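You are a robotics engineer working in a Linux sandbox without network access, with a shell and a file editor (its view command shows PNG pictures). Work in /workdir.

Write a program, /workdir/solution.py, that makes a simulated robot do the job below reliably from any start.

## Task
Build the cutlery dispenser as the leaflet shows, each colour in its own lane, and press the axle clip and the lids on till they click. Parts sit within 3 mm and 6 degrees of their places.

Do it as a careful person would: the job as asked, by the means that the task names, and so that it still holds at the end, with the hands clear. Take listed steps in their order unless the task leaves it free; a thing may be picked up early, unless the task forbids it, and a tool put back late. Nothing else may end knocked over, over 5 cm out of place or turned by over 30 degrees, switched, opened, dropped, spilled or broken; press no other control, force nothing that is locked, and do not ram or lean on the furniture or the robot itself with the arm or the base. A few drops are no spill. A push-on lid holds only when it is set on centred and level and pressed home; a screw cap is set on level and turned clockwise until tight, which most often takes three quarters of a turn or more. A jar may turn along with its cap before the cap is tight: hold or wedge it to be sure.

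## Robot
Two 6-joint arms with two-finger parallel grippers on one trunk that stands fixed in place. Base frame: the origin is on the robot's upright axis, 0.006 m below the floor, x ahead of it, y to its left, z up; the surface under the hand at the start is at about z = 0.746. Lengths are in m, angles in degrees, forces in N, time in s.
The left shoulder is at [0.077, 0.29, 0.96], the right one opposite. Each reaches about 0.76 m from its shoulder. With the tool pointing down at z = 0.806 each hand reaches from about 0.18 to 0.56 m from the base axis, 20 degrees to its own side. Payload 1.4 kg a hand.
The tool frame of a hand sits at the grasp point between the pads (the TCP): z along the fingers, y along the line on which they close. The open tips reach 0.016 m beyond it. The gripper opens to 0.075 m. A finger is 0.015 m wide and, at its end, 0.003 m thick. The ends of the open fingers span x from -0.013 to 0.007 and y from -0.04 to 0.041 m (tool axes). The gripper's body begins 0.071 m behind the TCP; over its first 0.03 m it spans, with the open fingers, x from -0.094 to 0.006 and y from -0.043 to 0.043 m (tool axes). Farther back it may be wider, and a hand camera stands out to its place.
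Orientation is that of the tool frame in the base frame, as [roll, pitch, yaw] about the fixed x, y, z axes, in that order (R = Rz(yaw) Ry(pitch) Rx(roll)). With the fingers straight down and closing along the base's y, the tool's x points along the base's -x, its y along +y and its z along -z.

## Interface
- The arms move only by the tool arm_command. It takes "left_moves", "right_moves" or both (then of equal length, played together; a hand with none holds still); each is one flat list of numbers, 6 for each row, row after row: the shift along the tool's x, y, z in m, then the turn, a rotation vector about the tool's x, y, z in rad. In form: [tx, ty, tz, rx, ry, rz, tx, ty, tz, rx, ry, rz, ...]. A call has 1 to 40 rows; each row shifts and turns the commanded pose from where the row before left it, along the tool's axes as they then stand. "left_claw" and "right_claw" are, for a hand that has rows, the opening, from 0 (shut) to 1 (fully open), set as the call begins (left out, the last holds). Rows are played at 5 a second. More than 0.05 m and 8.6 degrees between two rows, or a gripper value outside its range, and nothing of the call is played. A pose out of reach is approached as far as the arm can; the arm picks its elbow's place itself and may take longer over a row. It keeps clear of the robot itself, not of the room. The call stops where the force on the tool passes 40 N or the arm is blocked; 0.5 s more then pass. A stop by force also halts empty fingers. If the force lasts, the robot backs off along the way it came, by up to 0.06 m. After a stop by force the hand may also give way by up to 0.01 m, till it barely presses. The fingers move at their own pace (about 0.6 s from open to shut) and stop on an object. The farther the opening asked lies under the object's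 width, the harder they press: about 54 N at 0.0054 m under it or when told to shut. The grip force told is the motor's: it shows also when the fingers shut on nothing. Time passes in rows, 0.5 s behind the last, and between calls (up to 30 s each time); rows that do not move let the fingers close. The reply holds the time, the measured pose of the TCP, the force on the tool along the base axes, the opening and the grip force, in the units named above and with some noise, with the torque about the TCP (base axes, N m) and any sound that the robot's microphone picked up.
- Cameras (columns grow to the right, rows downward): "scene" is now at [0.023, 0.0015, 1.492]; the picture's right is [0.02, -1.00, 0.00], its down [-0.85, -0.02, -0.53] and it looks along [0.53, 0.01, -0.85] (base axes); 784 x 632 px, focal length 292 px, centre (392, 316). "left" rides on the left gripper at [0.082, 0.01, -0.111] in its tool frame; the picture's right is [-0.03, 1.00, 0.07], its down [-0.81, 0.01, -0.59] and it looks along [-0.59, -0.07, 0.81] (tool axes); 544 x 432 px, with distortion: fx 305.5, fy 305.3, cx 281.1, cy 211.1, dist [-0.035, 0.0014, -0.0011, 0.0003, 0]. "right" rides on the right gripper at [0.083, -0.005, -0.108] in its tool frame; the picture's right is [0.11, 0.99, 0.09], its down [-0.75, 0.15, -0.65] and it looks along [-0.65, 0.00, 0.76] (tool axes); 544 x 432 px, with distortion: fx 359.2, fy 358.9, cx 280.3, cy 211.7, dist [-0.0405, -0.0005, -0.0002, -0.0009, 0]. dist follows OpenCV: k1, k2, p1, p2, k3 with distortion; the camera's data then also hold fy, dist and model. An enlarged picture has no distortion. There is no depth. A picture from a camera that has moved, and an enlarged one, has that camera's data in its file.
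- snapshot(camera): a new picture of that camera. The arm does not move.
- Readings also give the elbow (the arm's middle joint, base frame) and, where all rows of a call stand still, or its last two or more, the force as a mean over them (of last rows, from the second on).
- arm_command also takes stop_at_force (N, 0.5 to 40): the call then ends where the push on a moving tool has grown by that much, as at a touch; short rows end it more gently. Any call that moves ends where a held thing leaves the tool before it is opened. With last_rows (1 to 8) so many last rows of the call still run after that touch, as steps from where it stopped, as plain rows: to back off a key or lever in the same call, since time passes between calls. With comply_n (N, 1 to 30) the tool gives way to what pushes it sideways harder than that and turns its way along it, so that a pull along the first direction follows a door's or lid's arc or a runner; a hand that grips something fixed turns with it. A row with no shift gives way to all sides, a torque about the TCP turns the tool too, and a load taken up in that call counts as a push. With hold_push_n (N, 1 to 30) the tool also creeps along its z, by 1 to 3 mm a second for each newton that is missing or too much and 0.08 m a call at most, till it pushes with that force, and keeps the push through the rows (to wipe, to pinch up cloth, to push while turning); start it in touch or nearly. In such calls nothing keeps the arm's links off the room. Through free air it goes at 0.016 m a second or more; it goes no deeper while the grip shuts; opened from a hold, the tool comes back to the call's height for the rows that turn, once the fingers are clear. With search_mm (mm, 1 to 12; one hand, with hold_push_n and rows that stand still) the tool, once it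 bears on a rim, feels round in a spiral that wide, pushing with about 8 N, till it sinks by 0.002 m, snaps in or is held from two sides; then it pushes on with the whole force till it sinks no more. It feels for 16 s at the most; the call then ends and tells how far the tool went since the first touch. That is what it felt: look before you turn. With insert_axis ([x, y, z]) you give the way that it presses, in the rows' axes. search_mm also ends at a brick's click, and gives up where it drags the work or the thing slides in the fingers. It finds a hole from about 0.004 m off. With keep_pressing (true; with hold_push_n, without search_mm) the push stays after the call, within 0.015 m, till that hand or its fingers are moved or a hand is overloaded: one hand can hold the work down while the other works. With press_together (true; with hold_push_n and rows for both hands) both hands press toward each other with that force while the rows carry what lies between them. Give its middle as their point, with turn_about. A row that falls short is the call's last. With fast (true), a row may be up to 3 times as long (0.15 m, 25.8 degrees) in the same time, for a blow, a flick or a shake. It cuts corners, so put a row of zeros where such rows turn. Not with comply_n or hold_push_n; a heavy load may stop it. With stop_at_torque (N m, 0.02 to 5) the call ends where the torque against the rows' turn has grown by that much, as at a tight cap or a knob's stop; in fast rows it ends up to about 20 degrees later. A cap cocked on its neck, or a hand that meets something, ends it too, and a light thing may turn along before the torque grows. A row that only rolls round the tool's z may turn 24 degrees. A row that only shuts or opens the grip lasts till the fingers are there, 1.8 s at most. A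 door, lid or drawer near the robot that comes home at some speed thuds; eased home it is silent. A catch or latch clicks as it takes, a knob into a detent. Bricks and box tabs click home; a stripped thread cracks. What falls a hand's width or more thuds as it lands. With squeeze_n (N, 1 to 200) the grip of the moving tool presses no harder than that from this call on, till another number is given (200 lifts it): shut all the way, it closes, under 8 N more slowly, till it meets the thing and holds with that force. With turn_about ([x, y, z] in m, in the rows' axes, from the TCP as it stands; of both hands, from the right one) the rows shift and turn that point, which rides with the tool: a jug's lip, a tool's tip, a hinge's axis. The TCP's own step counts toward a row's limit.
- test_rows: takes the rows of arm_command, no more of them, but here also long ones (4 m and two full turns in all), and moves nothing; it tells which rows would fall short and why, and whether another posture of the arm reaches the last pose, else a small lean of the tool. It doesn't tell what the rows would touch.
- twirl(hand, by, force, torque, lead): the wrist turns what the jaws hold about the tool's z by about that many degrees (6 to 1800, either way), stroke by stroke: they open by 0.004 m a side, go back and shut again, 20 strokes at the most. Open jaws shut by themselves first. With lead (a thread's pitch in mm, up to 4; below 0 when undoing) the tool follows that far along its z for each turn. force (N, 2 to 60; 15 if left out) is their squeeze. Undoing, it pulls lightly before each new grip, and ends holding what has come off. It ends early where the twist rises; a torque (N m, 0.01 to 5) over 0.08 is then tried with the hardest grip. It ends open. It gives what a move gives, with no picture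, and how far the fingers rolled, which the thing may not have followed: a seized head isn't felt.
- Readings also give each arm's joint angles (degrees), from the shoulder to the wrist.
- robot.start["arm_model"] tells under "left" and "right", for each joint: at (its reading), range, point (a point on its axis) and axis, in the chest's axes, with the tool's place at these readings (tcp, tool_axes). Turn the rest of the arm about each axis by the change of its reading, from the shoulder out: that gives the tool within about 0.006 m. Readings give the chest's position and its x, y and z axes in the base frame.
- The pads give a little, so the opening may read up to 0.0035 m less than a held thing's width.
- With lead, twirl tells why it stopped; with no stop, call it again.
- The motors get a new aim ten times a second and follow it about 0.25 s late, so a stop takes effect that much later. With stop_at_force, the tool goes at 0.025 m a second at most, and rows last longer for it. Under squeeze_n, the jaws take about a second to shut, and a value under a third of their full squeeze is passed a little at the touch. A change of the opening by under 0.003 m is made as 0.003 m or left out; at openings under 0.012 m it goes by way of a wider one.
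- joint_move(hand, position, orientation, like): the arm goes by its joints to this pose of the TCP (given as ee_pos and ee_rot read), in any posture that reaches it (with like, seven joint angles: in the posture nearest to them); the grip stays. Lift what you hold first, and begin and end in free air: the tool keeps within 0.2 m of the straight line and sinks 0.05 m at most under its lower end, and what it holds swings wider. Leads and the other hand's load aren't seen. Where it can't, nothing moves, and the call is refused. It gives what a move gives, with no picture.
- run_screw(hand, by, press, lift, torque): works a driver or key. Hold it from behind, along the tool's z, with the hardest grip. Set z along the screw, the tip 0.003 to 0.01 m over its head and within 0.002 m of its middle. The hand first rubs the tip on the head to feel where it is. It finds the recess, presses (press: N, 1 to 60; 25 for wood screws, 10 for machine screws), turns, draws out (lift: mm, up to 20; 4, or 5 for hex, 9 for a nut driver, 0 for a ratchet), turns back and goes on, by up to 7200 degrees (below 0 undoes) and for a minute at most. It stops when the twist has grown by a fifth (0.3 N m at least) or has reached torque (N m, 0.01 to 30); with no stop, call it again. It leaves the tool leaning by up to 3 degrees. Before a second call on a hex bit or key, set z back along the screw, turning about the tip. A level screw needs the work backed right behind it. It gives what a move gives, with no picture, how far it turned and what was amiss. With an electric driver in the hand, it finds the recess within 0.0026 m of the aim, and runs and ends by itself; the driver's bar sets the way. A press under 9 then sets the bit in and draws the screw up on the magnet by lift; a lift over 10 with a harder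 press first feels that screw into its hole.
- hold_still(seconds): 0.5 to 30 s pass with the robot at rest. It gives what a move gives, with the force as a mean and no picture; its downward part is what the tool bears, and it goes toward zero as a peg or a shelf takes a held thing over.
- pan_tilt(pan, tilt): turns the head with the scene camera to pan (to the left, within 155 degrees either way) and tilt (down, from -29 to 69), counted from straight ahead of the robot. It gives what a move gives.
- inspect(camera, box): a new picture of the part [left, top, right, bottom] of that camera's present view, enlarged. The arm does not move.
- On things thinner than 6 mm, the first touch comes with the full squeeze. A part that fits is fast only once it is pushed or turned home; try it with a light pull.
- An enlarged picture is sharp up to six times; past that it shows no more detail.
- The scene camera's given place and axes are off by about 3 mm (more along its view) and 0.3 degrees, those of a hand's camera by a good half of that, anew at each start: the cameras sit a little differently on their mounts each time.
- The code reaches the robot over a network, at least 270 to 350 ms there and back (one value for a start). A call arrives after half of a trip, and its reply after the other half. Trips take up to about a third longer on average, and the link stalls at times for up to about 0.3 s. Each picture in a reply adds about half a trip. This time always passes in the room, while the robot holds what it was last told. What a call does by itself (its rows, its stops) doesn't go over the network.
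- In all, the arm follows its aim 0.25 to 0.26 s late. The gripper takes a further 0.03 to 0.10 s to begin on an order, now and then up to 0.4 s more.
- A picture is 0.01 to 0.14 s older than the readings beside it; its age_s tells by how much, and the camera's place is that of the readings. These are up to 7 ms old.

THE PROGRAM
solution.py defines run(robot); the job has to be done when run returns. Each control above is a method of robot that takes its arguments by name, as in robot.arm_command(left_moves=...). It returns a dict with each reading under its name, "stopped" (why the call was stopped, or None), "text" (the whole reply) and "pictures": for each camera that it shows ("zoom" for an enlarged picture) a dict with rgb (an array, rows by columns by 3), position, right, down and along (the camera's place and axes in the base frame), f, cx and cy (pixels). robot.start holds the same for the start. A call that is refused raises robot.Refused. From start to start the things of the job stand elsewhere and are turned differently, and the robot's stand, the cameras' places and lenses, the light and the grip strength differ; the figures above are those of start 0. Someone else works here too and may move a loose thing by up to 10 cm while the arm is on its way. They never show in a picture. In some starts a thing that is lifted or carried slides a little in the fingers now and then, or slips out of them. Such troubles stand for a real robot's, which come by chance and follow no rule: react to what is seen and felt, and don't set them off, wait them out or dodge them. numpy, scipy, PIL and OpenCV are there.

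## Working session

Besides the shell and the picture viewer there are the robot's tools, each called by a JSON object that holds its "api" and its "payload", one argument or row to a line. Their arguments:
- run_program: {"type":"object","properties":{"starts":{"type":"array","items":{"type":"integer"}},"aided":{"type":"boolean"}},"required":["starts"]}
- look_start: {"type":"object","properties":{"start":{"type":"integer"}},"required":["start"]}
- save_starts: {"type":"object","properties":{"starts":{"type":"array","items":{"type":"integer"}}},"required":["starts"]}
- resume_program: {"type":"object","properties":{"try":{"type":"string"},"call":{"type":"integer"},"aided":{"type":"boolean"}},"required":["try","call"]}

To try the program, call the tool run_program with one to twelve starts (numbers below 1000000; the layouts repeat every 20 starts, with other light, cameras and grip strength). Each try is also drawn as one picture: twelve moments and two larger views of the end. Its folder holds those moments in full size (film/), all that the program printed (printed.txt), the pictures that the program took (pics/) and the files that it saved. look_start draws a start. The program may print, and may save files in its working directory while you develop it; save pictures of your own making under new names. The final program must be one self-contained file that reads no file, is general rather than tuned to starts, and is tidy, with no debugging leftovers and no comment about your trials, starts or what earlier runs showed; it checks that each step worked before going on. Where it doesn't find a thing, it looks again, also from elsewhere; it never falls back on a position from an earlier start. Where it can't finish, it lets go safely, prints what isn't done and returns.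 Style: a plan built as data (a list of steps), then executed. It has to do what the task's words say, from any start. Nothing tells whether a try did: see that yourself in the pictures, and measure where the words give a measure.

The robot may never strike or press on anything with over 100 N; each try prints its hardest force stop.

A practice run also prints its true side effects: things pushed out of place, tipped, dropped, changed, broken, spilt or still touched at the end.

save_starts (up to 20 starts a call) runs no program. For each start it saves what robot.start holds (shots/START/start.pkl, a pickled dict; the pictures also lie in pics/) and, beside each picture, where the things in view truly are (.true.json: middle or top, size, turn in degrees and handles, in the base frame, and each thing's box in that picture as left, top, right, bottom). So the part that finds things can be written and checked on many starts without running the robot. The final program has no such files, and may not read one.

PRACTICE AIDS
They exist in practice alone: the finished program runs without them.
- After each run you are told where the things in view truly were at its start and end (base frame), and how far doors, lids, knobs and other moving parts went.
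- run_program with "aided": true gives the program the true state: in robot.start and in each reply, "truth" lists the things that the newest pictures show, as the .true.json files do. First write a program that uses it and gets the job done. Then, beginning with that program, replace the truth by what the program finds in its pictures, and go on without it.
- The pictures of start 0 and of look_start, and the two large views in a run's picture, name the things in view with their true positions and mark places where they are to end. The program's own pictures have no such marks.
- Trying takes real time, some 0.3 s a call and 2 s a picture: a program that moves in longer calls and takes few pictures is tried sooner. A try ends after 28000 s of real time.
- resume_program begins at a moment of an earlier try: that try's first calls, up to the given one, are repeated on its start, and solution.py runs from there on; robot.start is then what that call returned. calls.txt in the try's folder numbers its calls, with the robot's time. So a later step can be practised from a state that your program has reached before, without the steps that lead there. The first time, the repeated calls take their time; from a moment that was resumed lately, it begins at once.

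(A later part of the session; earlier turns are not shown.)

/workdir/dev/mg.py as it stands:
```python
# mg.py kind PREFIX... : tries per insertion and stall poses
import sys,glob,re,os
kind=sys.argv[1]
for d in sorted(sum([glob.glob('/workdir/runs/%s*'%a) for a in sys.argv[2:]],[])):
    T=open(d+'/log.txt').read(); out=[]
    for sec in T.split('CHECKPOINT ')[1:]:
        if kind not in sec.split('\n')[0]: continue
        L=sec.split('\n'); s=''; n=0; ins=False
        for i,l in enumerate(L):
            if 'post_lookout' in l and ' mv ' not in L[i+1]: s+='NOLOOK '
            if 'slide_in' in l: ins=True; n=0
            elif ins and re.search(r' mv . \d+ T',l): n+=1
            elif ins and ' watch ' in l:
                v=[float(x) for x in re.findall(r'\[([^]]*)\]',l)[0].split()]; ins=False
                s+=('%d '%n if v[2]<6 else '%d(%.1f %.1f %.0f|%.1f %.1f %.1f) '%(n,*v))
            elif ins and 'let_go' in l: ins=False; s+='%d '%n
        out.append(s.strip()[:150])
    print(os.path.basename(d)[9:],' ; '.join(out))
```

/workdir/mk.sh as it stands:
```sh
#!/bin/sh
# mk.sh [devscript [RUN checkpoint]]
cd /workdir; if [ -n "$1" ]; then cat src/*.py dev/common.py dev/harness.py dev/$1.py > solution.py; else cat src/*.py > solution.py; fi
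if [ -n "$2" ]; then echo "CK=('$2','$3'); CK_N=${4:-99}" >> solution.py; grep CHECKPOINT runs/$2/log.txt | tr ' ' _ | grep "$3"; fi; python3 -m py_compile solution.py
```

```bash
cd /workdir && cat src/h_builder.py src/i_plan.py
```

```text
# ---------------------------------------------------------------- the work

FINGERTIPS = box((-12, 12), (-12, 12), [10]) * MM


class Builder:
    """Carries out the steps of the plan."""

    def __init__(self, robot):
        self.robot = robot
        self.world = World(robot.start)
        self.eyes, self.planner = Eyes(robot, self.world), Planner(self.world)
        self.arms = {side: Arm(robot, self.world, side) for side in SIDES}
        self.lanes, self.turned, self.grips = {}, {}, {}

    # ---- getting ready

    def survey(self, stand):
        """Finds the kit and reads the lanes' colours."""
        if "scene camera" not in self.world.value:
            for arm in self.arms.values():
                arm.jump(resting(arm.side))
            self.robot.pan_tilt(pan=0, tilt=55)
            self.eyes.view("scene")
        self.seek(stand)
        self.lanes = self.eyes.lanes()

    def seek(self, *parts):
        """Looks for parts from the head and, as long as one is missing, with the hands' cameras."""
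        world = self.world
        self.take_stock()
        for y, x in itertools.product((0.35, 0.1, -0.1, -0.35), (0.42, 0.6)):
            missing = [part for part in parts if not world.knows(part)]
            view = missing and self.look_down(self.arms[SIDES[y < 0]], (x, y, 0.76), 35 - 100 * abs(y), 30, 0.38)
            for part in missing if view else ():
                self.eyes.locate(part, [view])
        for part in parts:
            if not world.knows(part):
                raise Setback(f"the {part} is not to be seen")

    def look_down(self, arm, point, yaw, tilt, distance):
        """A hand's picture of a point, if it can take one. The yaw counts toward the other hand."""
        self.park(self.arms[other(arm.side)])
        target = self.planner.viewpoint(arm.side, np.array([point]), inward(arm.side) * yaw, tilt, distance, self.world.parts)
        if target is None:
            return None
        arm.travel(self.planner.route(arm.side, target))
        return self.eyes.view(arm.side)

    def take_stock(self):
        """Looks whether the loose parts are where they were, and seeks those that are not."""
        world = self.world
        for arm in self.arms.values():
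            self.park(arm)
        loose = [part for part in world.parts if world.parent[part] == "table"]
        views = loose and [self.eyes.view("scene", np.vstack([self.eyes.corners(part) for part in loose]))]
        for part in loose:
            score = self.eyes.rematch(views, part, NUDGED)
            if score is not None and score < 0.6:
                world.forget(part)
        views = len(world.parts) < len(KIT) and self.eyes.overview()
        for part in KIT:
            if part not in world.parent:
                self.eyes.locate(part, views)

    def calibrate(self, arm):
        """Learns an arm's errors from how its camera sees the fingers and the kit."""
        world, side = self.world, arm.side
        middle = carry(world.frame(STAND), [0, 0, 0.05])
        for aside, yaw, tilt, distance in ((0, 25, 28, 0.4), (0, 60, 15, 0.33), (0.15, -5, 20, 0.36)):
            view = self.look_down(arm, middle - [0, inward(side) * aside, 0], yaw, tilt, distance)
            if view:
                world.fit([view], [(side, 1), (side, -1)])
                world.fit([view], world.parts)
        world.first_places = {part: world.value[part] for part in world.parts}

    def park(self, arm):
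        if gap(arm.tool, resting(arm.side))[0] > 0.05 and not self.world.held(arm.side):
            arm.travel(self.planner.route(arm.side, resting(arm.side)))

    # ---- where parts belong

    @staticmethod
    def bearer(part):
        return Part("magazine", part.colour) if part.kind == "lid" else STAND

    def seat(self, part):
        """The frame that the part has in the finished dispenser."""
        world, lane = self.world, self.lanes.get(part.colour, 0)
        base, place = world.frame(self.bearer(part)), {
            "tray": (TRAY_X, 0, TRAY_Z),
            "lever": (BORE_X, lane, BORE_Z),
            "axle": (BORE_X, -SIDE, BORE_Z),
            "clip": (BORE_X, SIDE + 4.9, 55.2),
            "magazine": ((POCKET_FRONT + POCKET_BACK) / 2, lane, DECK + 0.8),
            "lid": (0, 0, MAGAZINE_HEIGHT - LID_SKIRT)}[part.kind]
        if part == CLIP and world.knows(AXLE):
            base = base @ shift(y=-0.7 * np.clip(self.way_to_go(AXLE), 0, 1.5 * MM))
        return base @ world.sized(shift(*place)) @ self.turned.get(part, pose())

    def short_of_seat(self, part, distance):
        return self.seat(part) @ shift(*np.multiply(HANDLING[part.kind].way_out, distance))

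    def depth(self, part):
        return HANDLING[part.kind].depth * self.world.scale * MM

    def way_to_go(self, part):
        return step_between(self.seat(part), self.world.frame(part))[:3] @ HANDLING[part.kind].way_out

    def has_entered(self, part):
        if not self.world.knows(self.bearer(part)):
            return False
        to_go = self.way_to_go(part)
        return to_go < self.depth(part) and gap(self.short_of_seat(part, to_go), self.world.frame(part))[0] < 0.01

    def is_seated(self, part, lenience=1.0):
        handling = HANDLING[part.kind]
        gaps = [gap(self.seat(part) @ likeness, self.world.frame(part)) for likeness in handling.likenesses]
        return any(distance < handling.leeway * MM * lenience and angle < 5 * DEG * lenience for distance, angle in gaps)

    def insist_on_seat(self, part):
        if not self.is_seated(part):
            raise Setback(f"the {part} is not in its place")

    # ---- taking parts

    def seating(self, part, spare):
        """The part's frame when it is let go, one for the hand's way out, and those before it enters."""
        there, before = self.short_of_seat(part, spare), self.short_of_seat(part, self.depth(part) + 0.014)
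        return [there, raised(there, 0.035), *[before @ HANDLING[part.kind].way_in(sense)[0] for sense in (1, -1)]]

    def present_hold(self, side):
        return Hold(0, side, self.grips[side].slid_to(self.world, self.world.value[self.world.held(side)]), pose())

    def ways_to_hold(self, part, spare):
        """The holds in which the part can be had now, and those in which it can be seated."""
        world, planner, side = self.world, self.planner, self.world.parent.get(part)
        if side not in SIDES or not world.knows(STAND):
            self.seek(STAND, part)
        seating = self.seating(part, spare)
        if side not in SIDES:
            return planner.takes(part), planner.holds(part, seating)
        present = self.present_hold(side)
        kept, fresh = planner.holds(part, seating, [present.grip], [side]), planner.holds(part, seating)
        return [present], kept if kept and (not fresh or kept[0].cost < fresh[0].cost + 5) else fresh

    def fetch(self, part, spare=0.0):
        """Gets the part into a hand that can seat it, if need be by way of the other hand or a board."""
        for tolerable in (6 + 2 * self.planner.whim, 10, math.inf, math.inf):
            takes, puts = self.ways_to_hold(part, spare)
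            if not takes or not puts:
                break
            relay = self.planner.relay(part, takes, [put for put in puts if put.cost < puts[0].cost + tolerable])
            if relay:
                holds, likeness = relay
                self.turned[part] = self.turned.get(part, pose()) @ likeness
                self.pick_up(part, holds[0])
                for hold in holds[1:]:
                    self.hand_over(part, hold)
                return self.arms[holds[-1].side]
            take, frame = self.planner.stopover(part, takes, puts, FACES[part.kind])
            self.pick_up(part, take)
            self.set_down(self.arms[take.side], frame)
        raise Setback(f"no grip serves for the {part}")

    def pick_up(self, part, hold):
        if self.world.parent[part] != hold.side:
            self.lift(self.grasp(part, hold))

    def set_down(self, arm, frame):
        world, part = self.world, self.world.held(arm.side)

        def target(height):
            return raised(frame, height) @ inverse(world.value[part])

        self.park(self.arms[other(arm.side)])
        arm.travel(self.planner.route(arm.side, target(0.02)), pace=0.025)
        self.watch(arm, part)
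        arm.glide(target(0.004), 0.004)
        arm.settle(target(0.002), FINGERTIPS, np.eye(3), 1.5 * MM)
        for height in (-0.001, -0.003, -0.005):
            arm.glide(target(height), 0.002, Arm.NO_THRUST)
            if arm.tool[2, 3] > target(height + 0.002)[2, 3]:
                break
        self.let_go(arm, "table")
        world.place(part, frame, FOUND)
        arm.glide(drawn_up(arm.tool, 0.045), 0.005)

    def grasp(self, part, hold):
        world, arm, grip = self.world, self.arms[hold.side], hold.grip

        def target(height):
            return drawn_up(world.frame(part) @ grip.swing(world, hold.skew) @ grip.tool(world), height)

        world.reframe(part, hold.likeness)
        self.park(self.arms[other(arm.side)])
        arm.travel(self.planner.route(arm.side, target(0.04)), grip.opening(world))
        for height, doubt in ((0.03, 3), (0.005, 0.5)):
            views = [self.eyes.view(arm.side)]
            world.fit(views, [known for known in world.parts if known != part])
            world.unsettle(part, spreads((doubt, doubt, 0.3), (0.2, 0.2, doubt)))
            if (self.eyes.rematch(views, part, FALLEN) or 0) < world.GOOD_MATCH:
                world.forget(part)
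                raise Setback(f"the {part} is not where it was")
            arm.glide(target(height))
        self.eyes.match([self.eyes.view(arm.side)], part)
        arm.settle(target(0), FINGERTIPS, np.eye(3), 1.2 * MM)
        world.reframe(part, grip.swing(world, hold.skew))
        self.close_on(arm, part, grip)
        return arm

    def lift(self, arm):
        world, start = self.world, arm.tool
        for height in (0.008, 0.02, 0.04):
            arm.glide(raised(start, height), thrust=Arm.NO_THRUST)
        if gap(arm.tool, raised(start, 0.04))[0] > 0.005:
            arm.glide(raised(start, 0.05), thrust=Arm.NO_THRUST)
        for loose in world.parts:
            if world.parent[loose] == "table" and gap(world.frame(loose), arm.tool)[0] < 0.3 and loose != STAND:
                world.unsettle(loose, spreads((1.5, 1.5, 0), (0, 0, 0.5)))

    def hand_over(self, part, hold):
        world, planner, grip = self.world, self.planner, hold.grip
        giver, taker = self.arms[other(hold.side)], self.arms[hold.side]

        def target(distance):
            return drawn_back(world.frame(part) @ grip.tool(world), distance)

        self.park(taker)
        world.reframe(part, hold.likeness)
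        meeting = planner.meeting(giver.side, part, inverse(world.value[part]), grip.tool(world))
        if meeting is None:
            raise Setback("the hands cannot meet")
        giver.travel(planner.route(giver.side, meeting), pace=0.025)
        taker.travel(planner.route(taker.side, target(0.05)), grip.opening(world))
        for distance in (0.025, 0.004, 0):
            self.eyes.rematch_held([self.eyes.view(side) for side in SIDES], part)
            if not planner.go_together(giver.side, part, giver.tool, target(0), grip):
                raise Setback(f"the {part} has slid")
            if distance:
                taker.glide(target(distance))
        taker.settle(target(0), FINGERTIPS, np.eye(3), MM)
        self.close_on(taker, part, grip)
        giver.set_fingers(self.grips[giver.side].opening(world))
        giver.load = Arm.EMPTY
        giver.glide(drawn_back(giver.tool, 0.05))
        self.park(giver)

    def close_on(self, arm, part, grip):
        world, handling = self.world, HANDLING[part.kind]
        arm.set_fingers(0, handling.squeeze)
        if not grip.fits(world, arm.opening):
            arm.set_fingers(grip.opening(world))
            if world.parent[part] == "table":
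                world.forget(part)
            raise Setback(f"the fingers missed the {part}")
        world.attach(part, arm.side)
        world.unsettle(part, spreads((1, 3, 1), 2.5), arm.tool)
        pads = world.frame(part) @ grip.tool(world)
        squared = [1, 3, 5]
        rates = np.linalg.solve(twists(pads), twists(world.frame(part))) @ world.picker(part)
        world.observe(rates[squared], step_between(pads, arm.tool)[squared], spreads(0.5, 1)[squared])
        self.grips[arm.side], arm.heard_click = grip, False
        arm.load = handling.weight, carry(world.value[part], part.shape.middle * world.scale)

    def let_go(self, arm, carrier):
        world, part = self.world, self.world.held(arm.side)
        if arm.pressure.any():
            arm.push(arm.tool, *Arm.NO_THRUST)
        world.attach(part, carrier)
        world.unsettle(part, spreads(1, 0.001 / part.shape.radius / DEG))
        arm.set_fingers(self.grips[arm.side].opening(world))
        arm.load = Arm.EMPTY

    # ---- seating parts

    def post_lookout(self, arm, part, spare):
        """Sets the free hand where its camera sees the held part from the side, as far down as it can."""
        world, helper, held = self.world, self.arms[other(arm.side)], inverse(self.world.value[part])
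        sense = inward(helper.side)
        yaw = sense * min((sense * heading(arm.tool @ spin(z=90)) + 45) % 180 - 45, 75)
        busy = [raised(self.short_of_seat(part, spare), height) @ held for height in (0, 0.035)]
        for height in HANDLING[part.kind].sights:
            sight = self.short_of_seat(part, self.depth(part) + height * MM)
            points = carry(sight, HANDLING[part.kind].leading * world.scale * MM)
            target = self.planner.viewpoint(helper.side, points, yaw, 35, 0.25, [part], busy)
            if target is not None:
                helper.travel(self.planner.route(helper.side, target), FULL_OPENING)
                return

    def look_at_work(self, part):
        """Pictures of a part from all cameras, each camera placed by what is already built."""
        world, views = self.world, self.eyes.views_of(part)
        world.unsettle(STAND, spreads((0.3, 0.3, 0.05), (0.01, 0.01, 0.05)))
        built = [known for known in world.parts if STAND in (known, world.parent[known]) and known != part]
        if world.fit(views, built).get(STAND, 1) < world.SURE_MATCH and self.eyes.rematch(views, STAND, NUDGED) < 0.45:
            world.forget(STAND)
            raise Setback(f"the {STAND} is not where it was")
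        return views

    def watch(self, arm, part):
        """Looks at the held part, which may have slid in the fingers, and at where it is to go."""
        self.world.unsettle(part, SLID / 15, arm.tool)
        self.eyes.rematch_held(self.look_at_work(part), part)

    def aim(self, part, frame):
        """The tool's frame with the held part at this one, the points that matter, and how much each way does."""
        world, handling = self.world, HANDLING[part.kind]
        way, held = frame[:3, :3] @ handling.way_out, world.value[part]
        return frame @ inverse(held), carry(held, handling.leading * world.scale * MM), np.eye(3) - 0.6 * np.outer(way, way)

    def line_up(self, arm, part, offset):
        """Brings the held part to an offset from the mouth of its seat."""
        tolerance = HANDLING[part.kind].tolerance * MM

        def aim(berth=0.0):
            return self.aim(part, shift(y=berth * MM) @ self.short_of_seat(part, self.depth(part)) @ offset)

        arm.glide(aim(HANDLING[part.kind].berth)[0], 0.005)
        for _ in range(3):
            self.watch(arm, part)
            if arm.correction(*aim())[0] < 1.3 * tolerance:
                break
            arm.settle(*aim(), tolerance)

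    def guide(self, arm, part, frame, force=(0, 0, 0)):
        """Moves the held part toward a frame, where it may touch, and adds a force along its axes."""
        target, points, weights = self.aim(part, frame)
        thrust = frame[:3, :3] @ force, points.mean(0)
        distance, angle = gap(arm.tool, target)
        if distance > 0.011 or angle > 2 * DEG:
            arm.glide(target, 0.004, thrust)
        else:
            arm.nudge(arm.correction(target, points, weights)[1], thrust)

    def slide_in(self, arm, part, spare, aside=pose()):
        """Slides the held part on until a spare distance is left, and tells whether it got there.

        Where it sticks, it is centred and wiggled, unless that pushes the stand along.
        """
        handling, depth, stalls = HANDLING[part.kind], self.depth(part), 0
        way_out, centring = np.array(handling.way_out), np.zeros(3)
        stand, last_seen = self.world.frame(STAND), self.way_to_go(part)
        while self.way_to_go(part) > spare + (1.5 if stalls else 0.5) * MM and not arm.heard_click:
            if stalls == 6 or (stalls > 1 and gap(stand, self.world.frame(STAND))[0] > 0.004):
                return False
            to_go = self.way_to_go(part)
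            stride = 0.005 if stalls else np.clip(depth - to_go, 0.005, 0.0075 + depth / 30)
            off_line = step_between(self.short_of_seat(part, to_go) @ aside, self.world.frame(part))[:3] / MM
            centring = np.clip(centring - 0.3 * np.clip(off_line, -3, 3), -2.5, 2.5) * (stalls > 0 and part != AXLE)
            urge = min(stalls, 4) * (0.3 * (stalls > 1) * handling.sideways(stalls) + (0.4 + 2 * depth) * way_out)
            self.guide(arm, part, self.short_of_seat(part, max(to_go - stride, spare - 0.002)) @ aside, centring - urge)
            if stalls in (2, 5) or (stalls > 1 and part == AXLE) or self.way_to_go(part) < last_seen - 0.035:
                self.watch(arm, part)
                last_seen = self.way_to_go(part)
            stalls = stalls + 1 if self.way_to_go(part) > to_go - max(MM, 0.3 * min(stride, to_go - spare)) else 0
        return True

    def insert(self, arm, part, spare=0.0):
        """Lines the held part up with its seat and slides it in, up to a spare distance."""
        handling, depth = HANDLING[part.kind], self.depth(part)
        outward = (0, 1, 0) if handling.berth else self.seat(part)[:3, 3] - arm.chain.points[0]
        entry = handling.way_in(np.sign(self.seat(part)[:3, 1] @ outward))
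        start = self.aim(part, shift(y=2 * handling.berth * MM) @ self.short_of_seat(part, depth + 0.014) @ entry[0])[0]
        headroom = next((height for height in (0.026, 0.013) if self.planner.can_go(arm.side, raised(start, height))), 0)
        arm.travel(self.planner.route(arm.side, raised(start, headroom)), pace=0.025)
        self.post_lookout(arm, part, spare)
        for tried in range(4):
            aside = shift(*handling.sideways(tried) * handling.tolerance * MM * (tried > 0))
            self.watch(arm, part)
            if not self.planner.can_seat(arm.side, part, self.short_of_seat(part, spare)):
                raise Setback(f"the {part} has slid too far")
            self.line_up(arm, part, aside @ entry[0])
            for offset in entry[1:]:
                if self.way_to_go(part) > depth - 0.007:
                    self.guide(arm, part, self.short_of_seat(part, depth) @ aside @ offset)
            if self.slide_in(arm, part, spare + handling.catch * MM, aside):
                return
            self.back_out(arm, part)
        raise Setback(f"the {part} does not go in")

    def back_out(self, arm, part):
        """Draws the held part out of its seat. The clip first drags the axle, on which it bears, back home."""
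        world, clear = self.world, shift(y=HANDLING[part.kind].berth * MM)
        if part == CLIP and world.knows(AXLE):
            self.guide(arm, part, clear @ world.frame(part), (0, 0, -2))
            world.unsettle(AXLE, ENDWISE / 4, self.seat(AXLE))
        self.guide(arm, part, clear @ self.short_of_seat(part, self.depth(part) + 0.014))
        world.unsettle(part, SLID / 2, arm.tool)

    def centre(self, arm, part):
        """Shifts the held part to the middle of the play that its seat leaves."""
        for _ in range(3):
            self.watch(arm, part)
            if arm.correction(*self.aim(part, self.seat(part)))[0] < 0.7 * HANDLING[part.kind].leeway * MM:
                break
            self.guide(arm, part, self.short_of_seat(part, max(self.way_to_go(part), 0) + 2 * MM))
            self.slide_in(arm, part, 0)

    def find_again(self, part):
        """Looks at a part that has been let go."""
        if (self.eyes.rematch(self.look_at_work(part), part, FALLEN) or 0) < self.world.GOOD_MATCH:
            self.world.forget(part)
            raise Setback(f"the {part} is not where it was let go")

    def check(self, arm, part):
        """Draws the open hand up and looks whether the part sits in its place."""
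        arm.glide(drawn_up(arm.tool, 0.035))
        self.find_again(part)
        self.insist_on_seat(part)

    def put_in(self, part):
        arm = self.fetch(part)
        self.insert(arm, part)
        self.centre(arm, part)
        self.let_go(arm, STAND)
        self.check(arm, part)

    def confirm(self, part):
        """Looks whether a part that only lies in its place is still there, and puts it back if it is not."""
        self.seek(STAND, part)
        if self.world.parent[part] == STAND:
            self.find_again(part)
        if not self.is_seated(part, lenience=1.2):
            self.put_in(part)

    def thread(self, part):
        """Leads the axle by its shaft until it stays in the bores, and from there on by its head."""
        world, spare = self.world, 0.56 * self.depth(part)
        if not world.knows(STAND):
            self.seek(STAND)
        if world.parent.get(part) != STAND:
            arm = self.fetch(part, spare)
            self.insert(arm, part, spare)
            self.let_go(arm, STAND)
            arm.glide(drawn_up(arm.tool, 0.035))
        here = world.frame(part)
        self.turned[part] = self.turned[part] @ spin(y=step_between(self.seat(part), here)[4] / DEG)
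        holds = self.planner.holds(part, [here, raised(here, 0.04), *self.seating(part, 0)[:2]])
        if not holds:
            raise Setback(f"no grip serves for the {part}")
        hold = min(holds, key=lambda hold: hold.cost + 10 * bool(world.held(hold.side)))
        self.unload(self.arms[hold.side])
        self.turned[part] = self.turned[part] @ hold.likeness
        arm = self.grasp(part, hold)
        self.slide_in(arm, part, -0.003)
        self.let_go(arm, STAND)
        self.check(arm, part)

    # ---- pressing

    def bear_down(self, arm, target, point):
        """Presses harder and harder until there is a click. One that comes between two calls is not heard."""
        with contextlib.suppress(Setback):
            for force in (4, 9, 14, 19, 24, 28, 32):
                if not arm.heard_click:
                    arm.push(target, -force * UP, point)
            arm.push(arm.tool, np.zeros(3), point, rows=6)

    def holds_fast(self, arm, part):
        """Tries the held part with a light pull."""
        before = self.way_to_go(part)
        for _ in range(2):
            self.guide(arm, part, self.short_of_seat(part, before + 0.008))
        return self.way_to_go(part) < before + 0.004

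    def snap_on(self, part):
        """Presses the clip on with the hand that holds it."""
        if self.world.parent.get(part) == STAND:
            return
        if self.world.knows(AXLE):
            self.eyes.rematch(self.look_at_work(AXLE), AXLE, ENDWISE, self.seat(AXLE))
        if not self.world.knows(AXLE) or self.way_to_go(AXLE) > 2.5 * MM:
            self.thread(AXLE)
        arm = self.fetch(part)
        try:
            self.insert(arm, part)
        except Setback:
            if not arm.heard_click:
                raise
        held = self.world.value[part]
        self.bear_down(arm, self.seat(part) @ inverse(held), carry(held, [0, 0, 0.01]))
        if not arm.heard_click and not self.holds_fast(arm, part):
            raise Setback(f"the {part} has not clicked")
        self.let_go(arm, STAND)
        arm.glide(drawn_up(arm.tool, 0.035))

    def press_on(self, part):
        """Sets a lid on its magazine, and presses on its middle with the fingertips."""
        world, planner = self.world, self.planner
        arm = self.fetch(part)
        self.insert(arm, part)
        self.let_go(arm, self.bearer(part))
        arm.glide(drawn_up(arm.tool, 0.035))
        self.find_again(part)
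        holds = planner.holds(part, self.seating(part, 0)[:2], PRESSES)
        if not holds:
            raise Setback(f"no hand reaches the {part}")
        hold = min(holds, key=lambda hold: hold.cost + (hold.side != arm.side))
        arm, tool = self.arms[hold.side], hold.likeness @ hold.grip.tool(world)
        self.park(self.arms[other(arm.side)])
        arm.travel(planner.route(arm.side, raised(world.frame(part), 0.025) @ tool))
        arm.set_fingers(0.022)
        self.find_again(part)
        arm.glide(raised(world.frame(part), 0.003) @ tool)
        arm.heard_click = False
        self.bear_down(arm, self.seat(part) @ tool, FINGER_CORNER)
        arm.glide(drawn_up(arm.tool, 0.035))
        if arm.heard_click:
            world.reframe(part, inverse(world.frame(part)) @ self.seat(part))
            world.unsettle(part, spreads(1, 0.5))
        else:
            self.find_again(part)
            self.insist_on_seat(part)

    # ---- when things go wrong

    def recover(self):
        """Brings both hands clear of the work, with what they still hold."""
        world = self.world
        for arm in self.arms.values():
            part = world.held(arm.side)
            if part:
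                arm.set_fingers(0, HANDLING[part.kind].squeeze)
                if not self.grips[arm.side].fits(world, arm.opening):
                    world.forget(part)
                    arm.load = Arm.EMPTY
                elif arm.heard_click:
                    self.let_go(arm, self.bearer(part))
                elif self.has_entered(part):
                    self.back_out(arm, part)
            self.withdraw(arm)

    def withdraw(self, arm):
        """Moves a hand that is close to something the way that gains it most room."""
        world, planner, obstacles = self.world, self.planner, self.planner.obstacles(arm.side)

        def room(frame):
            postures = np.linspace(arm.angles, world.posture(arm.side, frame), 4)[1:]
            reached = arm.chain.slack(postures[-1]) > 0
            return sum(planner.room_along(arm.side, posture[None], obstacles) for posture in postures) if reached else -1

        if planner.room_along(arm.side, arm.angles[None], obstacles) < 0.015 or arm.tool[2, 3] < 0.82:
            ways = [raised(arm.tool, 0.04), drawn_up(arm.tool, 0.04), drawn_back(arm.tool, 0.04), shift(-0.03, 0, 0.02) @ arm.tool]
            arm.glide(max(ways, key=room), thrust=Arm.NO_THRUST)

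    def unload(self, arm):
        """Sets down what a hand still holds."""
        part = self.world.held(arm.side)
        if part:
            faces = FACES[part.kind] + [pose(self.world.frame(part)[:3, :3])]
            self.set_down(arm, self.planner.stopover(part, [self.present_hold(arm.side)], [], faces)[1])


# ---------------------------------------------------------------- the plan

TRIES = 6


@dataclass(frozen=True)
class Step:
    action: str
    subject: object

    def __str__(self):
        return f"{self.action.replace('_', ' ')} the {self.subject}"


def preparation(arms):
    return [Step("survey", STAND), *[Step("calibrate", arm) for arm in arms]]


def assembly(lanes):
    """The leaflet's steps. The magazines come from the left, so the farthest lane is filled first."""
    return [Step("put_in", TRAY),
            *[Step("put_in", lever) for lever in LEVERS],
            *[Step("confirm", part) for part in (TRAY, *LEVERS)],
            Step("thread", AXLE),
            Step("snap_on", CLIP),
            *[Step("put_in", magazine) for magazine in sorted(MAGAZINES, key=lambda part: lanes.get(part.colour, 0))],
            *[Step("press_on", lid) for lid in LIDS],
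            Step("confirm", TRAY)]


def clearing_up(arms):
    return [Step(action, arm) for action in ("unload", "park") for arm in arms]


def carry_out(builder, step):
    """Tries a step until it has worked, and tells whether it has."""
    troubles = Setback, builder.robot.Refused
    for tried in range(TRIES):
        builder.planner.whim = 1.5 * tried
        try:
            getattr(builder, step.action)(step.subject)
            return True
        except troubles as trouble:
            print(f"{step}: {trouble}")
            with contextlib.suppress(*troubles):
                builder.recover()
    return False


def work_off(builder, steps):
    """Carries steps out in their order until one fails, and returns those that are left."""
    return list(itertools.dropwhile(functools.partial(carry_out, builder), steps))


def run(robot):
    builder = Builder(robot)
    arms = builder.arms.values()
    undone = work_off(builder, preparation(arms))
    undone += assembly(builder.lanes) if undone else work_off(builder, assembly(builder.lanes))
    undone += [step for step in clearing_up(arms) if not carry_out(builder, step)]
    print("Not done: " + "; ".join(map(str, undone)) if undone else "The dispenser is built.")
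```

```bash
cd /workdir && ls runs | head -100 | tr '\n' ' ' && du -sh runs && ./mk.sh try1 && python3 -c "import ast;ast.parse(open('solution.py').read())" && cat st && cat lg | head -30
```

```text
002_start3 003_start3 004_start3 005_start3 007_start3 008_start11 008_start14 008_start4 008_start6 009_start3 010_start3 010_start9 011_start9 012_start24 012_start31 012_start34 013_start22 014_start22 015_start20 015_start22 015_start27 016_start20 016_start22 017_start20 017_start22 018_start22 018_start27 019_start22 019_start27 020_start27 021_start27 022_start27 023_start20 023_start22 024_start22 025_start20 025_start22 025_start29 025_start30 026_start30 027_start20 027_start24 027_start29 027_start33 027_start34 027_start35 028_start29 029_start29 030_start41 030_start43 030_start45 030_start46 030_start47 030_start48 030_start51 030_start52 030_start56 030_start57 030_start58 030_start59 031_start41 032_start41 033_start41 033_start45 033_start46 033_start47 033_start49 033_start51 033_start56 033_start57 034_start56 034_start60 034_start62 034_start64 034_start70 034_start73 034_start74 034_start75 035_start56 036_start56 037_start80 037_start81 037_start83 037_start88 037_start92 037_start96 037_start98 037_start99 038_start83 039_start96 30G	runs
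#!/bin/bash
# st RUNPREFIX : one line per start with step times and setbacks
for d in /workdir/runs/$1*; do echo "== $(basename $d)"; grep -E 'CHECKP|SAY|hand_over|TEXT' $d/log.txt | grep -v 'heard: snap' | sed -E 's/ +/ /g; s/CHECKPOINT (put_in_|press_on_|snap_on_|thread_)?//; s/ call [0-9]+//; s/(green|orange|blue) (lev|mag|lid)[a-z]*$/\2/; s/hand_over.*/HO/; s/SAY [^:]*:/!/' | cut -c1-110 | tr '\n' ';'; echo; done
#!/bin/bash
# lg run from to [pattern to drop]
awk -v a=$2 -v b=$3 '$1>=a && $1<=b' /workdir/runs/$1/log.txt | sed -E 's/ +/ /g; s/\[ /[/g; s/ \]/]/g; s/dq (\[[^]]*\] )?//; s/\. / /g; s/\.\]/]/g; s/-0([] ])/0\1/g' | { if [ "$E" = 1 ]; then cat; else sed -E 's/err \[[^]]*\] //'; fi; } | grep -Ev "${4:-^$}" | cut -c1-${W:-170}
```

{"api": "run_program", "payload": {
  "starts": [103,116,118,119,100,102,105,107]
}}

```text
start 103: the program ran to its end; ended at 1185 s after 636 calls; force stops 0; side effects: none; picture: runs/040_start103/film.png
truly, at the start (base frame, m): dispenser stand middle [0.54, -0.015, 0.788], turned -93.0 degrees; catch tray middle [0.371, -0.287, 0.767], turned 92.0 degrees; green lever middle [0.383, 0.203, 0.772], turned -115.0 degrees; green magazine middle [0.573, 0.356, 0.813], turned 78.0 degrees; orange lever middle [0.372, 0.271, 0.772], turned -106.0 degrees; orange magazine middle [0.57, 0.266, 0.813], turned 81.0 degrees; blue lever middle [0.382, 0.369, 0.772], turned -98.0 degrees; blue magazine middle [0.547, 0.183, 0.813], turned -86.0 degrees; lever axle middle [0.442, -0.315, 0.773], turned -178.0 degrees; green magazine lid middle [0.568, -0.401, 0.764], turned 83.0 degrees; orange magazine lid middle [0.575, -0.226, 0.764], turned 99.0 degrees; blue magazine lid middle [0.587, -0.313, 0.764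], turned 94.0 degrees; axle clip middle [0.376, -0.431, 0.778], turned 92.0 degrees; magazine board middle [0.498, 0.268, 0.754], turned -95.0 degrees; axle board middle [0.51, -0.312, 0.761], turned -88.0 degrees
truly, at the end (base frame, m): dispenser stand middle [0.54, -0.014, 0.788], turned -93.0 degrees; catch tray middle [0.417, -0.017, 0.766], turned -94.0 degrees; green lever middle [0.463, 0.052, 0.825], turned -94.0 degrees; green magazine middle [0.603, 0.042, 0.867], turned 87.0 degrees; orange lever middle [0.459, -0.019, 0.825], turned -93.0 degrees; orange magazine middle [0.598, -0.028, 0.867], turned 87.0 degrees; blue lever middle [0.454, -0.091, 0.825], turned -94.0 degrees; blue magazine middle [0.595, -0.1, 0.867], turned -93.0 degrees; lever axle middle [0.477, -0.021, 0.816], turned 177.0 degrees; green magazine lid middle [0.603, 0.042, 0.926], turned 87.0 degrees; orange magazine lid middle [0.598, -0.028, 0.926], turned 87.0 degrees; blue magazine lid middle [0.595, -0.1, 0.926], turned 87.0 degrees; axle clip middle [0.484, 0.097, 0.83], turned 87.0 degrees; axle board middle [0.51, -0.312, 0.761], turned -88.0 degrees; magazine board middle [0.498, 0.268, 0.754], turned -95.0 degrees
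truly, parts that move: brown carton left bottom flap turns from 90 (shut) to 0 (open) degrees: 0 at the start, 0 to 0 on the way, 0 at the end; brown carton right bottom flap turns from 90 (shut) to 0 (open) degrees: -0 at the start, -0 to -0 on the way, -0 at the end
The dispenser is built.

start 116: the program ran to its end; ended at 1511 s after 828 calls; force stops 0; side effects: none; picture: runs/040_start116/film.png
truly, at the start (base frame, m): dispenser stand middle [0.584, -0.013, 0.785], turned -96.0 degrees; catch tray middle [0.358, -0.262, 0.766], turned 87.0 degrees; green lever middle [0.402, 0.209, 0.772], turned -92.0 degrees; green magazine middle [0.559, 0.183, 0.808], turned -91.0 degrees; orange lever middle [0.413, 0.281, 0.772], turned -114.0 degrees; orange magazine middle [0.572, 0.333, 0.808], turned 81.0 degrees; blue lever middle [0.409, 0.347, 0.772], turned -108.0 degrees; blue magazine middle [0.56, 0.245, 0.808], turned 85.0 degrees; lever axle middle [0.418, -0.292, 0.772], turned 177.0 degrees; green magazine lid middle [0.528, -0.292, 0.763], turned 82.0 degrees; orange magazine lid middle [0.544, -0.218, 0.763], turned -93.0 degrees; blue magazine lid middle [0.527, -0.368, 0.763], turned 78.0 degrees; axle clip middle [0.374, -0.382, 0.776], turned 93.0 degrees; axle board middle [0.478, -0.295, 0.76], turned -93.0 degrees; magazine board middle [0.514, 0.27, 0.756], turned -96.0 degrees
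truly, at the end (base frame, m): dispenser stand middle [0.587, -0.002, 0.785], turned -98.0 degrees; catch tray middle [0.477, 0.003, 0.765], turned -98.0 degrees; green lever middle [0.523, 0.061, 0.818], turned -98.0 degrees; green magazine middle [0.647, 0.045, 0.854], turned -97.0 degrees; orange lever middle [0.514, -0.002, 0.818], turned -97.0 degrees; orange magazine middle [0.638, -0.018, 0.854], turned 83.0 degrees; blue lever middle [0.506, -0.064, 0.818], turned -98.0 degrees; blue magazine middle [0.629, -0.081, 0.854], turned 83.0 degrees; lever axle middle [0.53, -0.003, 0.81], turned 172.0 degrees; green magazine lid middle [0.647, 0.045, 0.907], turned -97.0 degrees; orange magazine lid middle [0.638, -0.018, 0.907], turned -97.0 degrees; blue magazine lid middle [0.629, -0.081, 0.907], turned 83.0 degrees; axle clip middle [0.545, 0.1, 0.822], turned 83.0 degrees; axle board middle [0.478, -0.295, 0.76], turned -93.0 degrees
The dispenser is built.

start 118: the program ran to its end; ended at 1273 s after 684 calls; force stops 0; side effects: none; picture: runs/040_start118/film.png
truly, at the start (base frame, m): dispenser stand middle [0.569, -0.021, 0.781], turned -95.0 degrees; catch tray middle [0.376, -0.264, 0.761], turned -99.0 degrees; green lever middle [0.37, 0.191, 0.767], turned -87.0 degrees; green magazine middle [0.565, 0.327, 0.806], turned -115.0 degrees; orange lever middle [0.391, 0.3, 0.767], turned -96.0 degrees; orange magazine middle [0.538, 0.253, 0.806], turned -110.0 degrees; blue lever middle [0.41, 0.357, 0.767], turned -107.0 degrees; blue magazine middle [0.539, 0.161, 0.806], turned 79.0 degrees; lever axle middle [0.434, -0.299, 0.767], turned 171.0 degrees; green magazine lid middle [0.56, -0.251, 0.758],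 turned 80.0 degrees; orange magazine lid middle [0.538, -0.394, 0.758], turned 83.0 degrees; blue magazine lid middle [0.565, -0.32, 0.758], turned 81.0 degrees; axle clip middle [0.351, -0.394, 0.771], turned 81.0 degrees; axle board middle [0.499, -0.309, 0.755], turned -99.0 degrees; magazine board middle [0.501, 0.267, 0.749], turned -101.0 degrees
truly, at the end (base frame, m): dispenser stand middle [0.569, -0.02, 0.781], turned -95.0 degrees; catch tray middle [0.452, -0.02, 0.76], turned 85.0 degrees; green lever middle [0.497, 0.044, 0.817], turned -95.0 degrees; green magazine middle [0.632, 0.032, 0.856], turned -95.0 degrees; orange lever middle [0.491, -0.023, 0.817], turned -95.0 degrees; orange magazine middle [0.626, -0.035, 0.856], turned -95.0 degrees; blue lever middle [0.485, -0.092, 0.817], turned -95.0 degrees; blue magazine middle [0.619, -0.103, 0.856], turned 85.0 degrees; lever axle middle [0.509, -0.024, 0.808], turned 175.0 degrees; green magazine lid middle [0.632, 0.032, 0.913], turned 85.0 degrees; orange magazine lid middle [0.626, -0.035, 0.913], turned 85.0 degrees; blue magazine lid middle [0.619, -0.103, 0.913], turned 85.0 degrees; axle clip middle [0.519, 0.088, 0.821], turned 86.0 degrees; axle board middle [0.499, -0.31, 0.755], turned -99.0 degrees
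The dispenser is built.

start 119: the program ran to its end; ended at 1174 s after 633 calls; force stops 0; side effects: none; picture: runs/040_start119/film.png
truly, at the start (base frame, m): dispenser stand middle [0.548, 0.006, 0.783], turned -93.0 degrees; catch tray middle [0.364, -0.293, 0.763], turned 88.0 degrees; green lever middle [0.434, 0.216, 0.769], turned -99.0 degrees; green magazine middle [0.606, 0.29, 0.807], turned -101.0 degrees; orange lever middle [0.432, 0.374, 0.769], turned -59.0 degrees; orange magazine middle [0.607, 0.369, 0.807], turned -99.0 degrees; blue lever middle [0.431, 0.291, 0.769], turned -123.0 degrees; blue magazine middle [0.584, 0.222, 0.807], turned 76.0 degrees; lever axle middle [0.431, -0.311, 0.769], turned 178.0 degrees; green magazine lid middle [0.562, -0.33, 0.76], turned 87.0 degrees; orange magazine lid middle [0.558, -0.399, 0.76], turned 88.0 degrees; blue magazine lid middle [0.563, -0.23, 0.76], turned -92.0 degrees; axle clip middle [0.359, -0.43, 0.773], turned 89.0 degrees; axle board middle [0.495, -0.312, 0.757], turned -92.0 degrees; magazine board middle [0.541, 0.286, 0.752], turned -93.0 degrees
truly, at the end (base frame, m): dispenser stand middle [0.548, 0.006, 0.783], turned -93.0 degrees; catch tray middle [0.432, 0.003, 0.762], turned -93.0 degrees; green lever middle [0.475, 0.067, 0.818], turned -93.0 degrees; green magazine middle [0.606, 0.06, 0.856], turned -93.0 degrees; orange lever middle [0.472, 0.001, 0.818], turned -93.0 degrees; orange magazine middle [0.603, -0.007, 0.856], turned -93.0 degrees; blue lever middle [0.468, -0.066, 0.818], turned -92.0 degrees; blue magazine middle [0.6, -0.073, 0.856], turned 87.0 degrees; lever axle middle [0.489, 0.0, 0.809], turned 177.0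 degrees; green magazine lid middle [0.606, 0.06, 0.912], turned 87.0 degrees; orange magazine lid middle [0.603, -0.007, 0.912], turned 87.0 degrees; blue magazine lid middle [0.6, -0.073, 0.912], turned -93.0 degrees; axle clip middle [0.494, 0.11, 0.822], turned 87.0 degrees; axle board middle [0.495, -0.312, 0.757], turned -92.0 degrees
The dispenser is built.

start 100: the program ran to its end; ended at 1328 s after 743 calls; force stops 0; side effects: none; picture: runs/040_start100/film.png
truly, at the start (base frame, m): dispenser stand middle [0.579, -0.052, 0.784], turned -93.0 degrees; catch tray middle [0.344, -0.275, 0.765], turned 91.0 degrees; green lever middle [0.366, 0.265, 0.772], turned -90.0 degrees; green magazine middle [0.535, 0.403, 0.808], turned 76.0 degrees; orange lever middle [0.382, 0.351, 0.772], turned -120.0 degrees; orange magazine middle [0.533, 0.329, 0.808], turned -97.0 degrees; blue lever middle [0.39, 0.439, 0.772], turned -97.0 degrees; blue magazine middle [0.519, 0.236, 0.808], turned 73.0 degrees; lever axle middle [0.406, -0.303, 0.771], turned 0.0 degrees; green magazine lid middle [0.529, -0.303, 0.762], turned -98.0 degrees; orange magazine lid middle [0.522, -0.218, 0.762], turned -91.0 degrees; blue magazine lid middle [0.511, -0.371, 0.762], turned -95.0 degrees; axle clip middle [0.328, -0.403, 0.775], turned 96.0 degrees; axle board middle [0.467, -0.303, 0.759], turned -90.0 degrees; magazine board middle [0.483, 0.328, 0.755], turned -101.0 degrees
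truly, at the end (base frame, m): dispenser stand middle [0.58, -0.051, 0.784], turned -93.0 degrees; catch tray middle [0.471, -0.055, 0.764], turned -93.0 degrees; green lever middle [0.511, 0.007, 0.817], turned -93.0 degrees; green magazine middle [0.636, -0.001, 0.853], turned 87.0 degrees; orange lever middle [0.508, -0.056, 0.817], turned -93.0 degrees; orange magazine middle [0.631, -0.064, 0.853], turned -93.0 degrees; blue lever middle [0.504, -0.119, 0.817], turned -94.0 degrees; blue magazine middle [0.629, -0.126, 0.853], turned 87.0 degrees; lever axle middle [0.524, -0.057, 0.808], turned 176.0 degrees; green magazine lid middle [0.636, -0.001, 0.906], turned -93.0 degrees; orange magazine lid middle [0.631, -0.064, 0.906], turned -93.0 degrees; blue magazine lid middle [0.629, -0.126, 0.906], turned -93.0 degrees; axle clip middle [0.53, 0.048, 0.821], turned -94.0 degrees; axle board middle [0.466, -0.303, 0.759], turned -90.0 degrees; magazine board middle [0.485, 0.331, 0.755], turned -101.0 degrees
The dispenser is built.

start 102: the program ran to its end; ended at 1276 s after 661 calls; force stops 0; side effects: none; picture: runs/040_start102/film.png
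truly, at the start (base frame, m): dispenser stand middle [0.554, 0.014, 0.772], turned -81.0 degrees; catch tray middle [0.342, -0.284, 0.752], turned 87.0 degrees; green lever middle [0.356, 0.379, 0.758], turned -100.0 degrees; green magazine middle [0.535, 0.222, 0.798], turned -60.0 degrees; orange lever middle [0.375, 0.195, 0.758], turned -84.0 degrees; orange magazine middle [0.517, 0.383, 0.798], turned -74.0 degrees; blue lever middle [0.365, 0.255, 0.758], turned -74.0 degrees; blue magazine middle [0.523, 0.303, 0.798], turned -70.0 degrees; lever axle middle [0.407, -0.317, 0.758], turned 177.0 degrees; green magazine lid middle [0.547, -0.323, 0.749], turned -84.0 degrees; orange magazine lid middle [0.536, -0.247, 0.749], turned 99.0 degrees; blue magazine lid middle [0.543, -0.415, 0.749], turned 89.0 degrees; axle clip middle [0.337, -0.405, 0.763], turned 97.0 degrees; magazine board middle [0.479, 0.29, 0.74], turned -84.0 degrees; axle board middle [0.474, -0.32, 0.746], turned -93.0 degrees
truly, at the end (base frame, m): dispenser stand middle [0.554, 0.015, 0.772], turned -81.0 degrees; catch tray middle [0.438, -0.013, 0.751], turned 99.0 degrees; green lever middle [0.468, 0.062, 0.808], turned -81.0 degrees; green magazine middle [0.601, 0.082, 0.848], turned -81.0 degrees; orange lever middle [0.478, -0.007, 0.808], turned -81.0 degrees; orange magazine middle [0.612, 0.014, 0.848], turned -81.0 degrees; blue lever middle [0.489, -0.075, 0.808], turned -81.0 degrees; blue magazine middle [0.623, -0.053, 0.848], turned -81.0 degrees; lever axle middle [0.496, -0.005, 0.799], turned -171.0 degrees; green magazine lid middle [0.601, 0.082, 0.905], turned -81.0 degrees; orange magazine lid middle [0.612, 0.014, 0.905], turned 99.0 degrees; blue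 magazine lid middle [0.623, -0.053, 0.905], turned 99.0 degrees; axle clip middle [0.478, 0.109, 0.813], turned 99.0 degrees; axle board middle [0.473, -0.32, 0.746], turned -93.0 degrees; magazine board middle [0.479, 0.29, 0.74], turned -84.0 degrees
The dispenser is built.

start 105: the program ran to its end; ended at 1358 s after 724 calls; force stops 0; side effects: none; picture: runs/040_start105/film.png
truly, at the start (base frame, m): dispenser stand middle [0.577, 0.01, 0.78], turned -91.0 degrees; catch tray middle [0.362, -0.246, 0.759], turned 92.0 degrees; green lever middle [0.372, 0.39, 0.766], turned -89.0 degrees; green magazine middle [0.568, 0.321, 0.807], turned 99.0 degrees; orange lever middle [0.38, 0.205, 0.766], turned -88.0 degrees; orange magazine middle [0.556, 0.404, 0.807], turned -93.0 degrees; blue lever middle [0.366, 0.319, 0.765], turned -75.0 degrees; blue magazine middle [0.573, 0.236, 0.807], turned -85.0 degrees; lever axle middle [0.423, -0.271, 0.766], turned 180.0 degrees; green magazine lid middle [0.543, -0.284, 0.756], turned 84.0 degrees; orange magazine lid middle [0.561, -0.361, 0.756], turned -98.0 degrees; blue magazine lid middle [0.539, -0.18, 0.756], turned -85.0 degrees; axle clip middle [0.335, -0.398, 0.77], turned 79.0 degrees; axle board middle [0.491, -0.271, 0.753], turned -90.0 degrees; magazine board middle [0.496, 0.306, 0.747], turned -89.0 degrees
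truly, at the end (base frame, m): dispenser stand middle [0.577, 0.011, 0.78], turned -91.0 degrees; catch tray middle [0.453, 0.001, 0.758], turned 90.0 degrees; green lever middle [0.497, 0.072, 0.818], turned -91.0 degrees; green magazine middle [0.637, 0.071, 0.859], turned 89.0 degrees; orange lever middle [0.496, 0.002, 0.818], turned -91.0 degrees; orange magazine middle [0.636, -0.001, 0.859], turned -90.0 degrees; blue lever middle [0.495, -0.07, 0.818], turned -90.0 degrees; blue magazine middle [0.635, -0.072, 0.859], turned -90.0 degrees; lever axle middle [0.514, 0.001, 0.808], turned -1.0 degrees; green magazine lid middle [0.637, 0.071, 0.918], turned -91.0 degrees; orange magazine lid middle [0.636, -0.001, 0.918], turned -90.0 degrees; blue magazine lid middle [0.635, -0.072, 0.918], turned -90.0 degrees; axle clip middle [0.515, 0.119, 0.822], turned 90.0 degrees; magazine board middle [0.498, 0.305, 0.747], turned -89.0 degrees; axle board middle [0.492, -0.271, 0.753], turned -90.0 degrees
The dispenser is built.

start 107: the program ran to its end; ended at 1332 s after 731 calls; force stops 0; side effects: none; picture: runs/040_start107/film.png
truly, at the start (base frame, m): dispenser stand middle [0.55, -0.039, 0.787], turned -103.0 degrees; catch tray middle [0.419, -0.266, 0.769], turned 78.0 degrees; green lever middle [0.393, 0.201, 0.774], turned -66.0 degrees; green magazine middle [0.561, 0.381, 0.81], turned 105.0 degrees; orange lever middle [0.379, 0.279, 0.774], turned -69.0 degrees; orange magazine middle [0.563, 0.225, 0.81], turned 115.0 degrees; blue lever middle [0.375, 0.342, 0.774], turned -72.0 degrees; blue magazine middle [0.556, 0.311, 0.81], turned 99.0 degrees; lever axle middle [0.473, -0.305, 0.774], turned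 168.0 degrees; green magazine lid middle [0.581, -0.39, 0.766], turned 78.0 degrees; orange magazine lid middle [0.591, -0.318, 0.766], turned 73.0 degrees; blue magazine lid middle [0.608, -0.253, 0.766], turned 78.0 degrees; axle clip middle [0.393, -0.388, 0.778], turned 78.0 degrees; magazine board middle [0.498, 0.288, 0.758], turned -79.0 degrees; axle board middle [0.531, -0.318, 0.763], turned -102.0 degrees
truly, at the end (base frame, m): dispenser stand middle [0.552, -0.034, 0.787], turned -104.0 degrees; catch tray middle [0.447, -0.017, 0.768], turned -104.0 degrees; green lever middle [0.497, 0.034, 0.819], turned -103.0 degrees; green magazine middle [0.615, 0.005, 0.855], turned 76.0 degrees; orange lever middle [0.482, -0.026, 0.819], turned -104.0 degrees; orange magazine middle [0.601, -0.056, 0.855], turned 76.0 degrees; blue lever middle [0.467, -0.087, 0.819], turned -104.0 degrees; blue magazine middle [0.586, -0.116, 0.855], turned 76.0 degrees; lever axle middle [0.498, -0.03, 0.811], turned 166.0 degrees; green magazine lid middle [0.615, 0.005, 0.907], turned -104.0 degrees; orange magazine lid middle [0.601, -0.056, 0.907], turned 76.0 degrees; blue magazine lid middle [0.586, -0.116, 0.907], turned 76.0 degrees; axle clip middle [0.522, 0.07, 0.823], turned 76.0 degrees; magazine board middle [0.496, 0.293, 0.758], turned -81.0 degrees; axle board middle [0.531, -0.317, 0.763], turned -102.0 degrees
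put in the green lever: the left arm is not where it was sent
The dispenser is built.
```

```bash
cd /workdir && cp solution.py tmp/sol_040.py && mkdir -p tmp/src040 && cp src/*.py tmp/src040/ && ./st 040 && for k in lever magazine lid clip axle tray; do python3 dev/mg.py $k 040 | cut -c1-200; done
```

```text
== 040_start100
 62 tray; 144 lev; 241 lev; 320 lev; 418 axle; 568 clip; 770 mag; 848 mag; 926 TEXT ["left hand out of reach, approached as far as the arm can: row 1 (row 1: the arm can't take that po; 929 mag;1012 lid;1120 lid;1221 lid;1326 SAY The dispenser is built.;1326 end;
== 040_start102
 65 tray; 126 lev; 216 lev; 289 lev; 374 axle; 557 clip; 688 mag; 776 mag; 862 mag; 943 lid;1059 lid;1169 lid;1274 SAY The dispenser is built.;1274 end;
== 040_start103
 70 tray; 142 lev; 234 lev; 300 lev; 389 axle; 524 clip; 601 mag; 687 mag; 778 mag; 860 lid; 971 lid;1087 lid;1183 SAY The dispenser is built.;1183 end;
== 040_start105
 65 tray; 120 lev; 201 lev; 281 lev; 379 axle; 524 clip; 706 mag; 812 mag; 899 mag; 987 lid;1025 HO;1140 lid;1254 lid;1356 SAY The dispenser is built.;1356 end;
== 040_start107
 69 tray; 136 lev; 189 ! the left arm is not where it was sent; 293 lev; 376 lev; 466 axle; 607 clip; 692 mag; 770 mag; 850 mag; 929 lid; 966 HO;1093 lid;1213 lid;1330 SAY The dispenser is built.;1330 end;
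== 040_start116
 67 tray; 141 lev; 212 lev; 290 lev; 411 axle; 597 clip; 741 mag; 899 mag; 988 mag;1119 TEXT ["left hand out of reach, approached as far as the arm can: row 1 (row 1: the arm can't take that po;1123 lid;1160 HO;1289 lid;1410 lid;1510 SAY The dispenser is built.;1510 end;
== 040_start118
 69 tray; 137 lev; 266 lev; 336 lev; 444 axle; 580 clip; 698 mag; 777 TEXT ["left hand out of reach, approached as far as the arm can: row 1 (row 1: the arm can't take that po; 780 mag; 860 mag; 941 lid;1055 lid;1169 lid;1270 SAY The dispenser is built.;1270 end;
== 040_start119
 69 tray; 142 lev; 222 lev; 290 lev; 378 axle; 536 clip; 614 mag; 696 mag; 785 mag; 874 lid; 979 lid;1072 lid;1172 SAY The dispenser is built.;1172 end;
100 2 0(0.4 0.2 10|-0.1 -12.1 -0.4) 1 2 ; 2 ; 2
102 3 ; 2 ; 2
103 2 ; 2 ; 2
105 2 ; 2 ; 2
107 3(-0.0 0.1 24|-0.5 0.3 -0.6) 4 ; 2 ; 2
116 4 ; 3 ; 2
118 2 0(-15.6 3.7 32|1.7 -51.9 -0.3) 5(1.9 -0.7 22|0.6 0.0 0.4) 5 ; 3 ; 2
119 3 ; 2 ; 1
100 2 ; 3 ; 2
102 2 ; 2 ; 2
103 2 ; 5 ; 2
105 2 ; 2 ; 2
107 2 ; 2 ; 1
116 7 3 3 4 ; 4 ; 3(6.2 -1.4 18|-0.2 -1.4 -0.1) 2
118 3 ; 2 ; 2
119 2 ; 2 ; 3
100 0 ; 3 ; 0
102 1 ; 0 ; 0
103 1 ; 3(1.2 0.1 10|-1.2 -0.3 -0.1) ; 0
105 0 ; 2 ; 0
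107 0 ; 3(1.1 1.7 7|-0.8 -0.7 0.1) ; 0
116 0 ; 3 ; 0
118 2 ; 1 ; 0
119 0 ; 0 ; 0
100 3(1.0 -1.5 8|1.1 -0.4 0.5) 3(0.9 -1.6 9|-1.2 -0.2 -0.5) 2
102 4
103 3
105 3(0.7 -1.3 10|-0.7 -0.3 -0.4) 3
107 4
116 3
118 1
119 1
100 4 3
102 4 3
103 4 3
105 4 3
107 4 3
116 3 4 3
118 4 3
119 4 3
100 1 2
102 0
103 0 1
105 0
107 0
116 0
118 1
119 0
```

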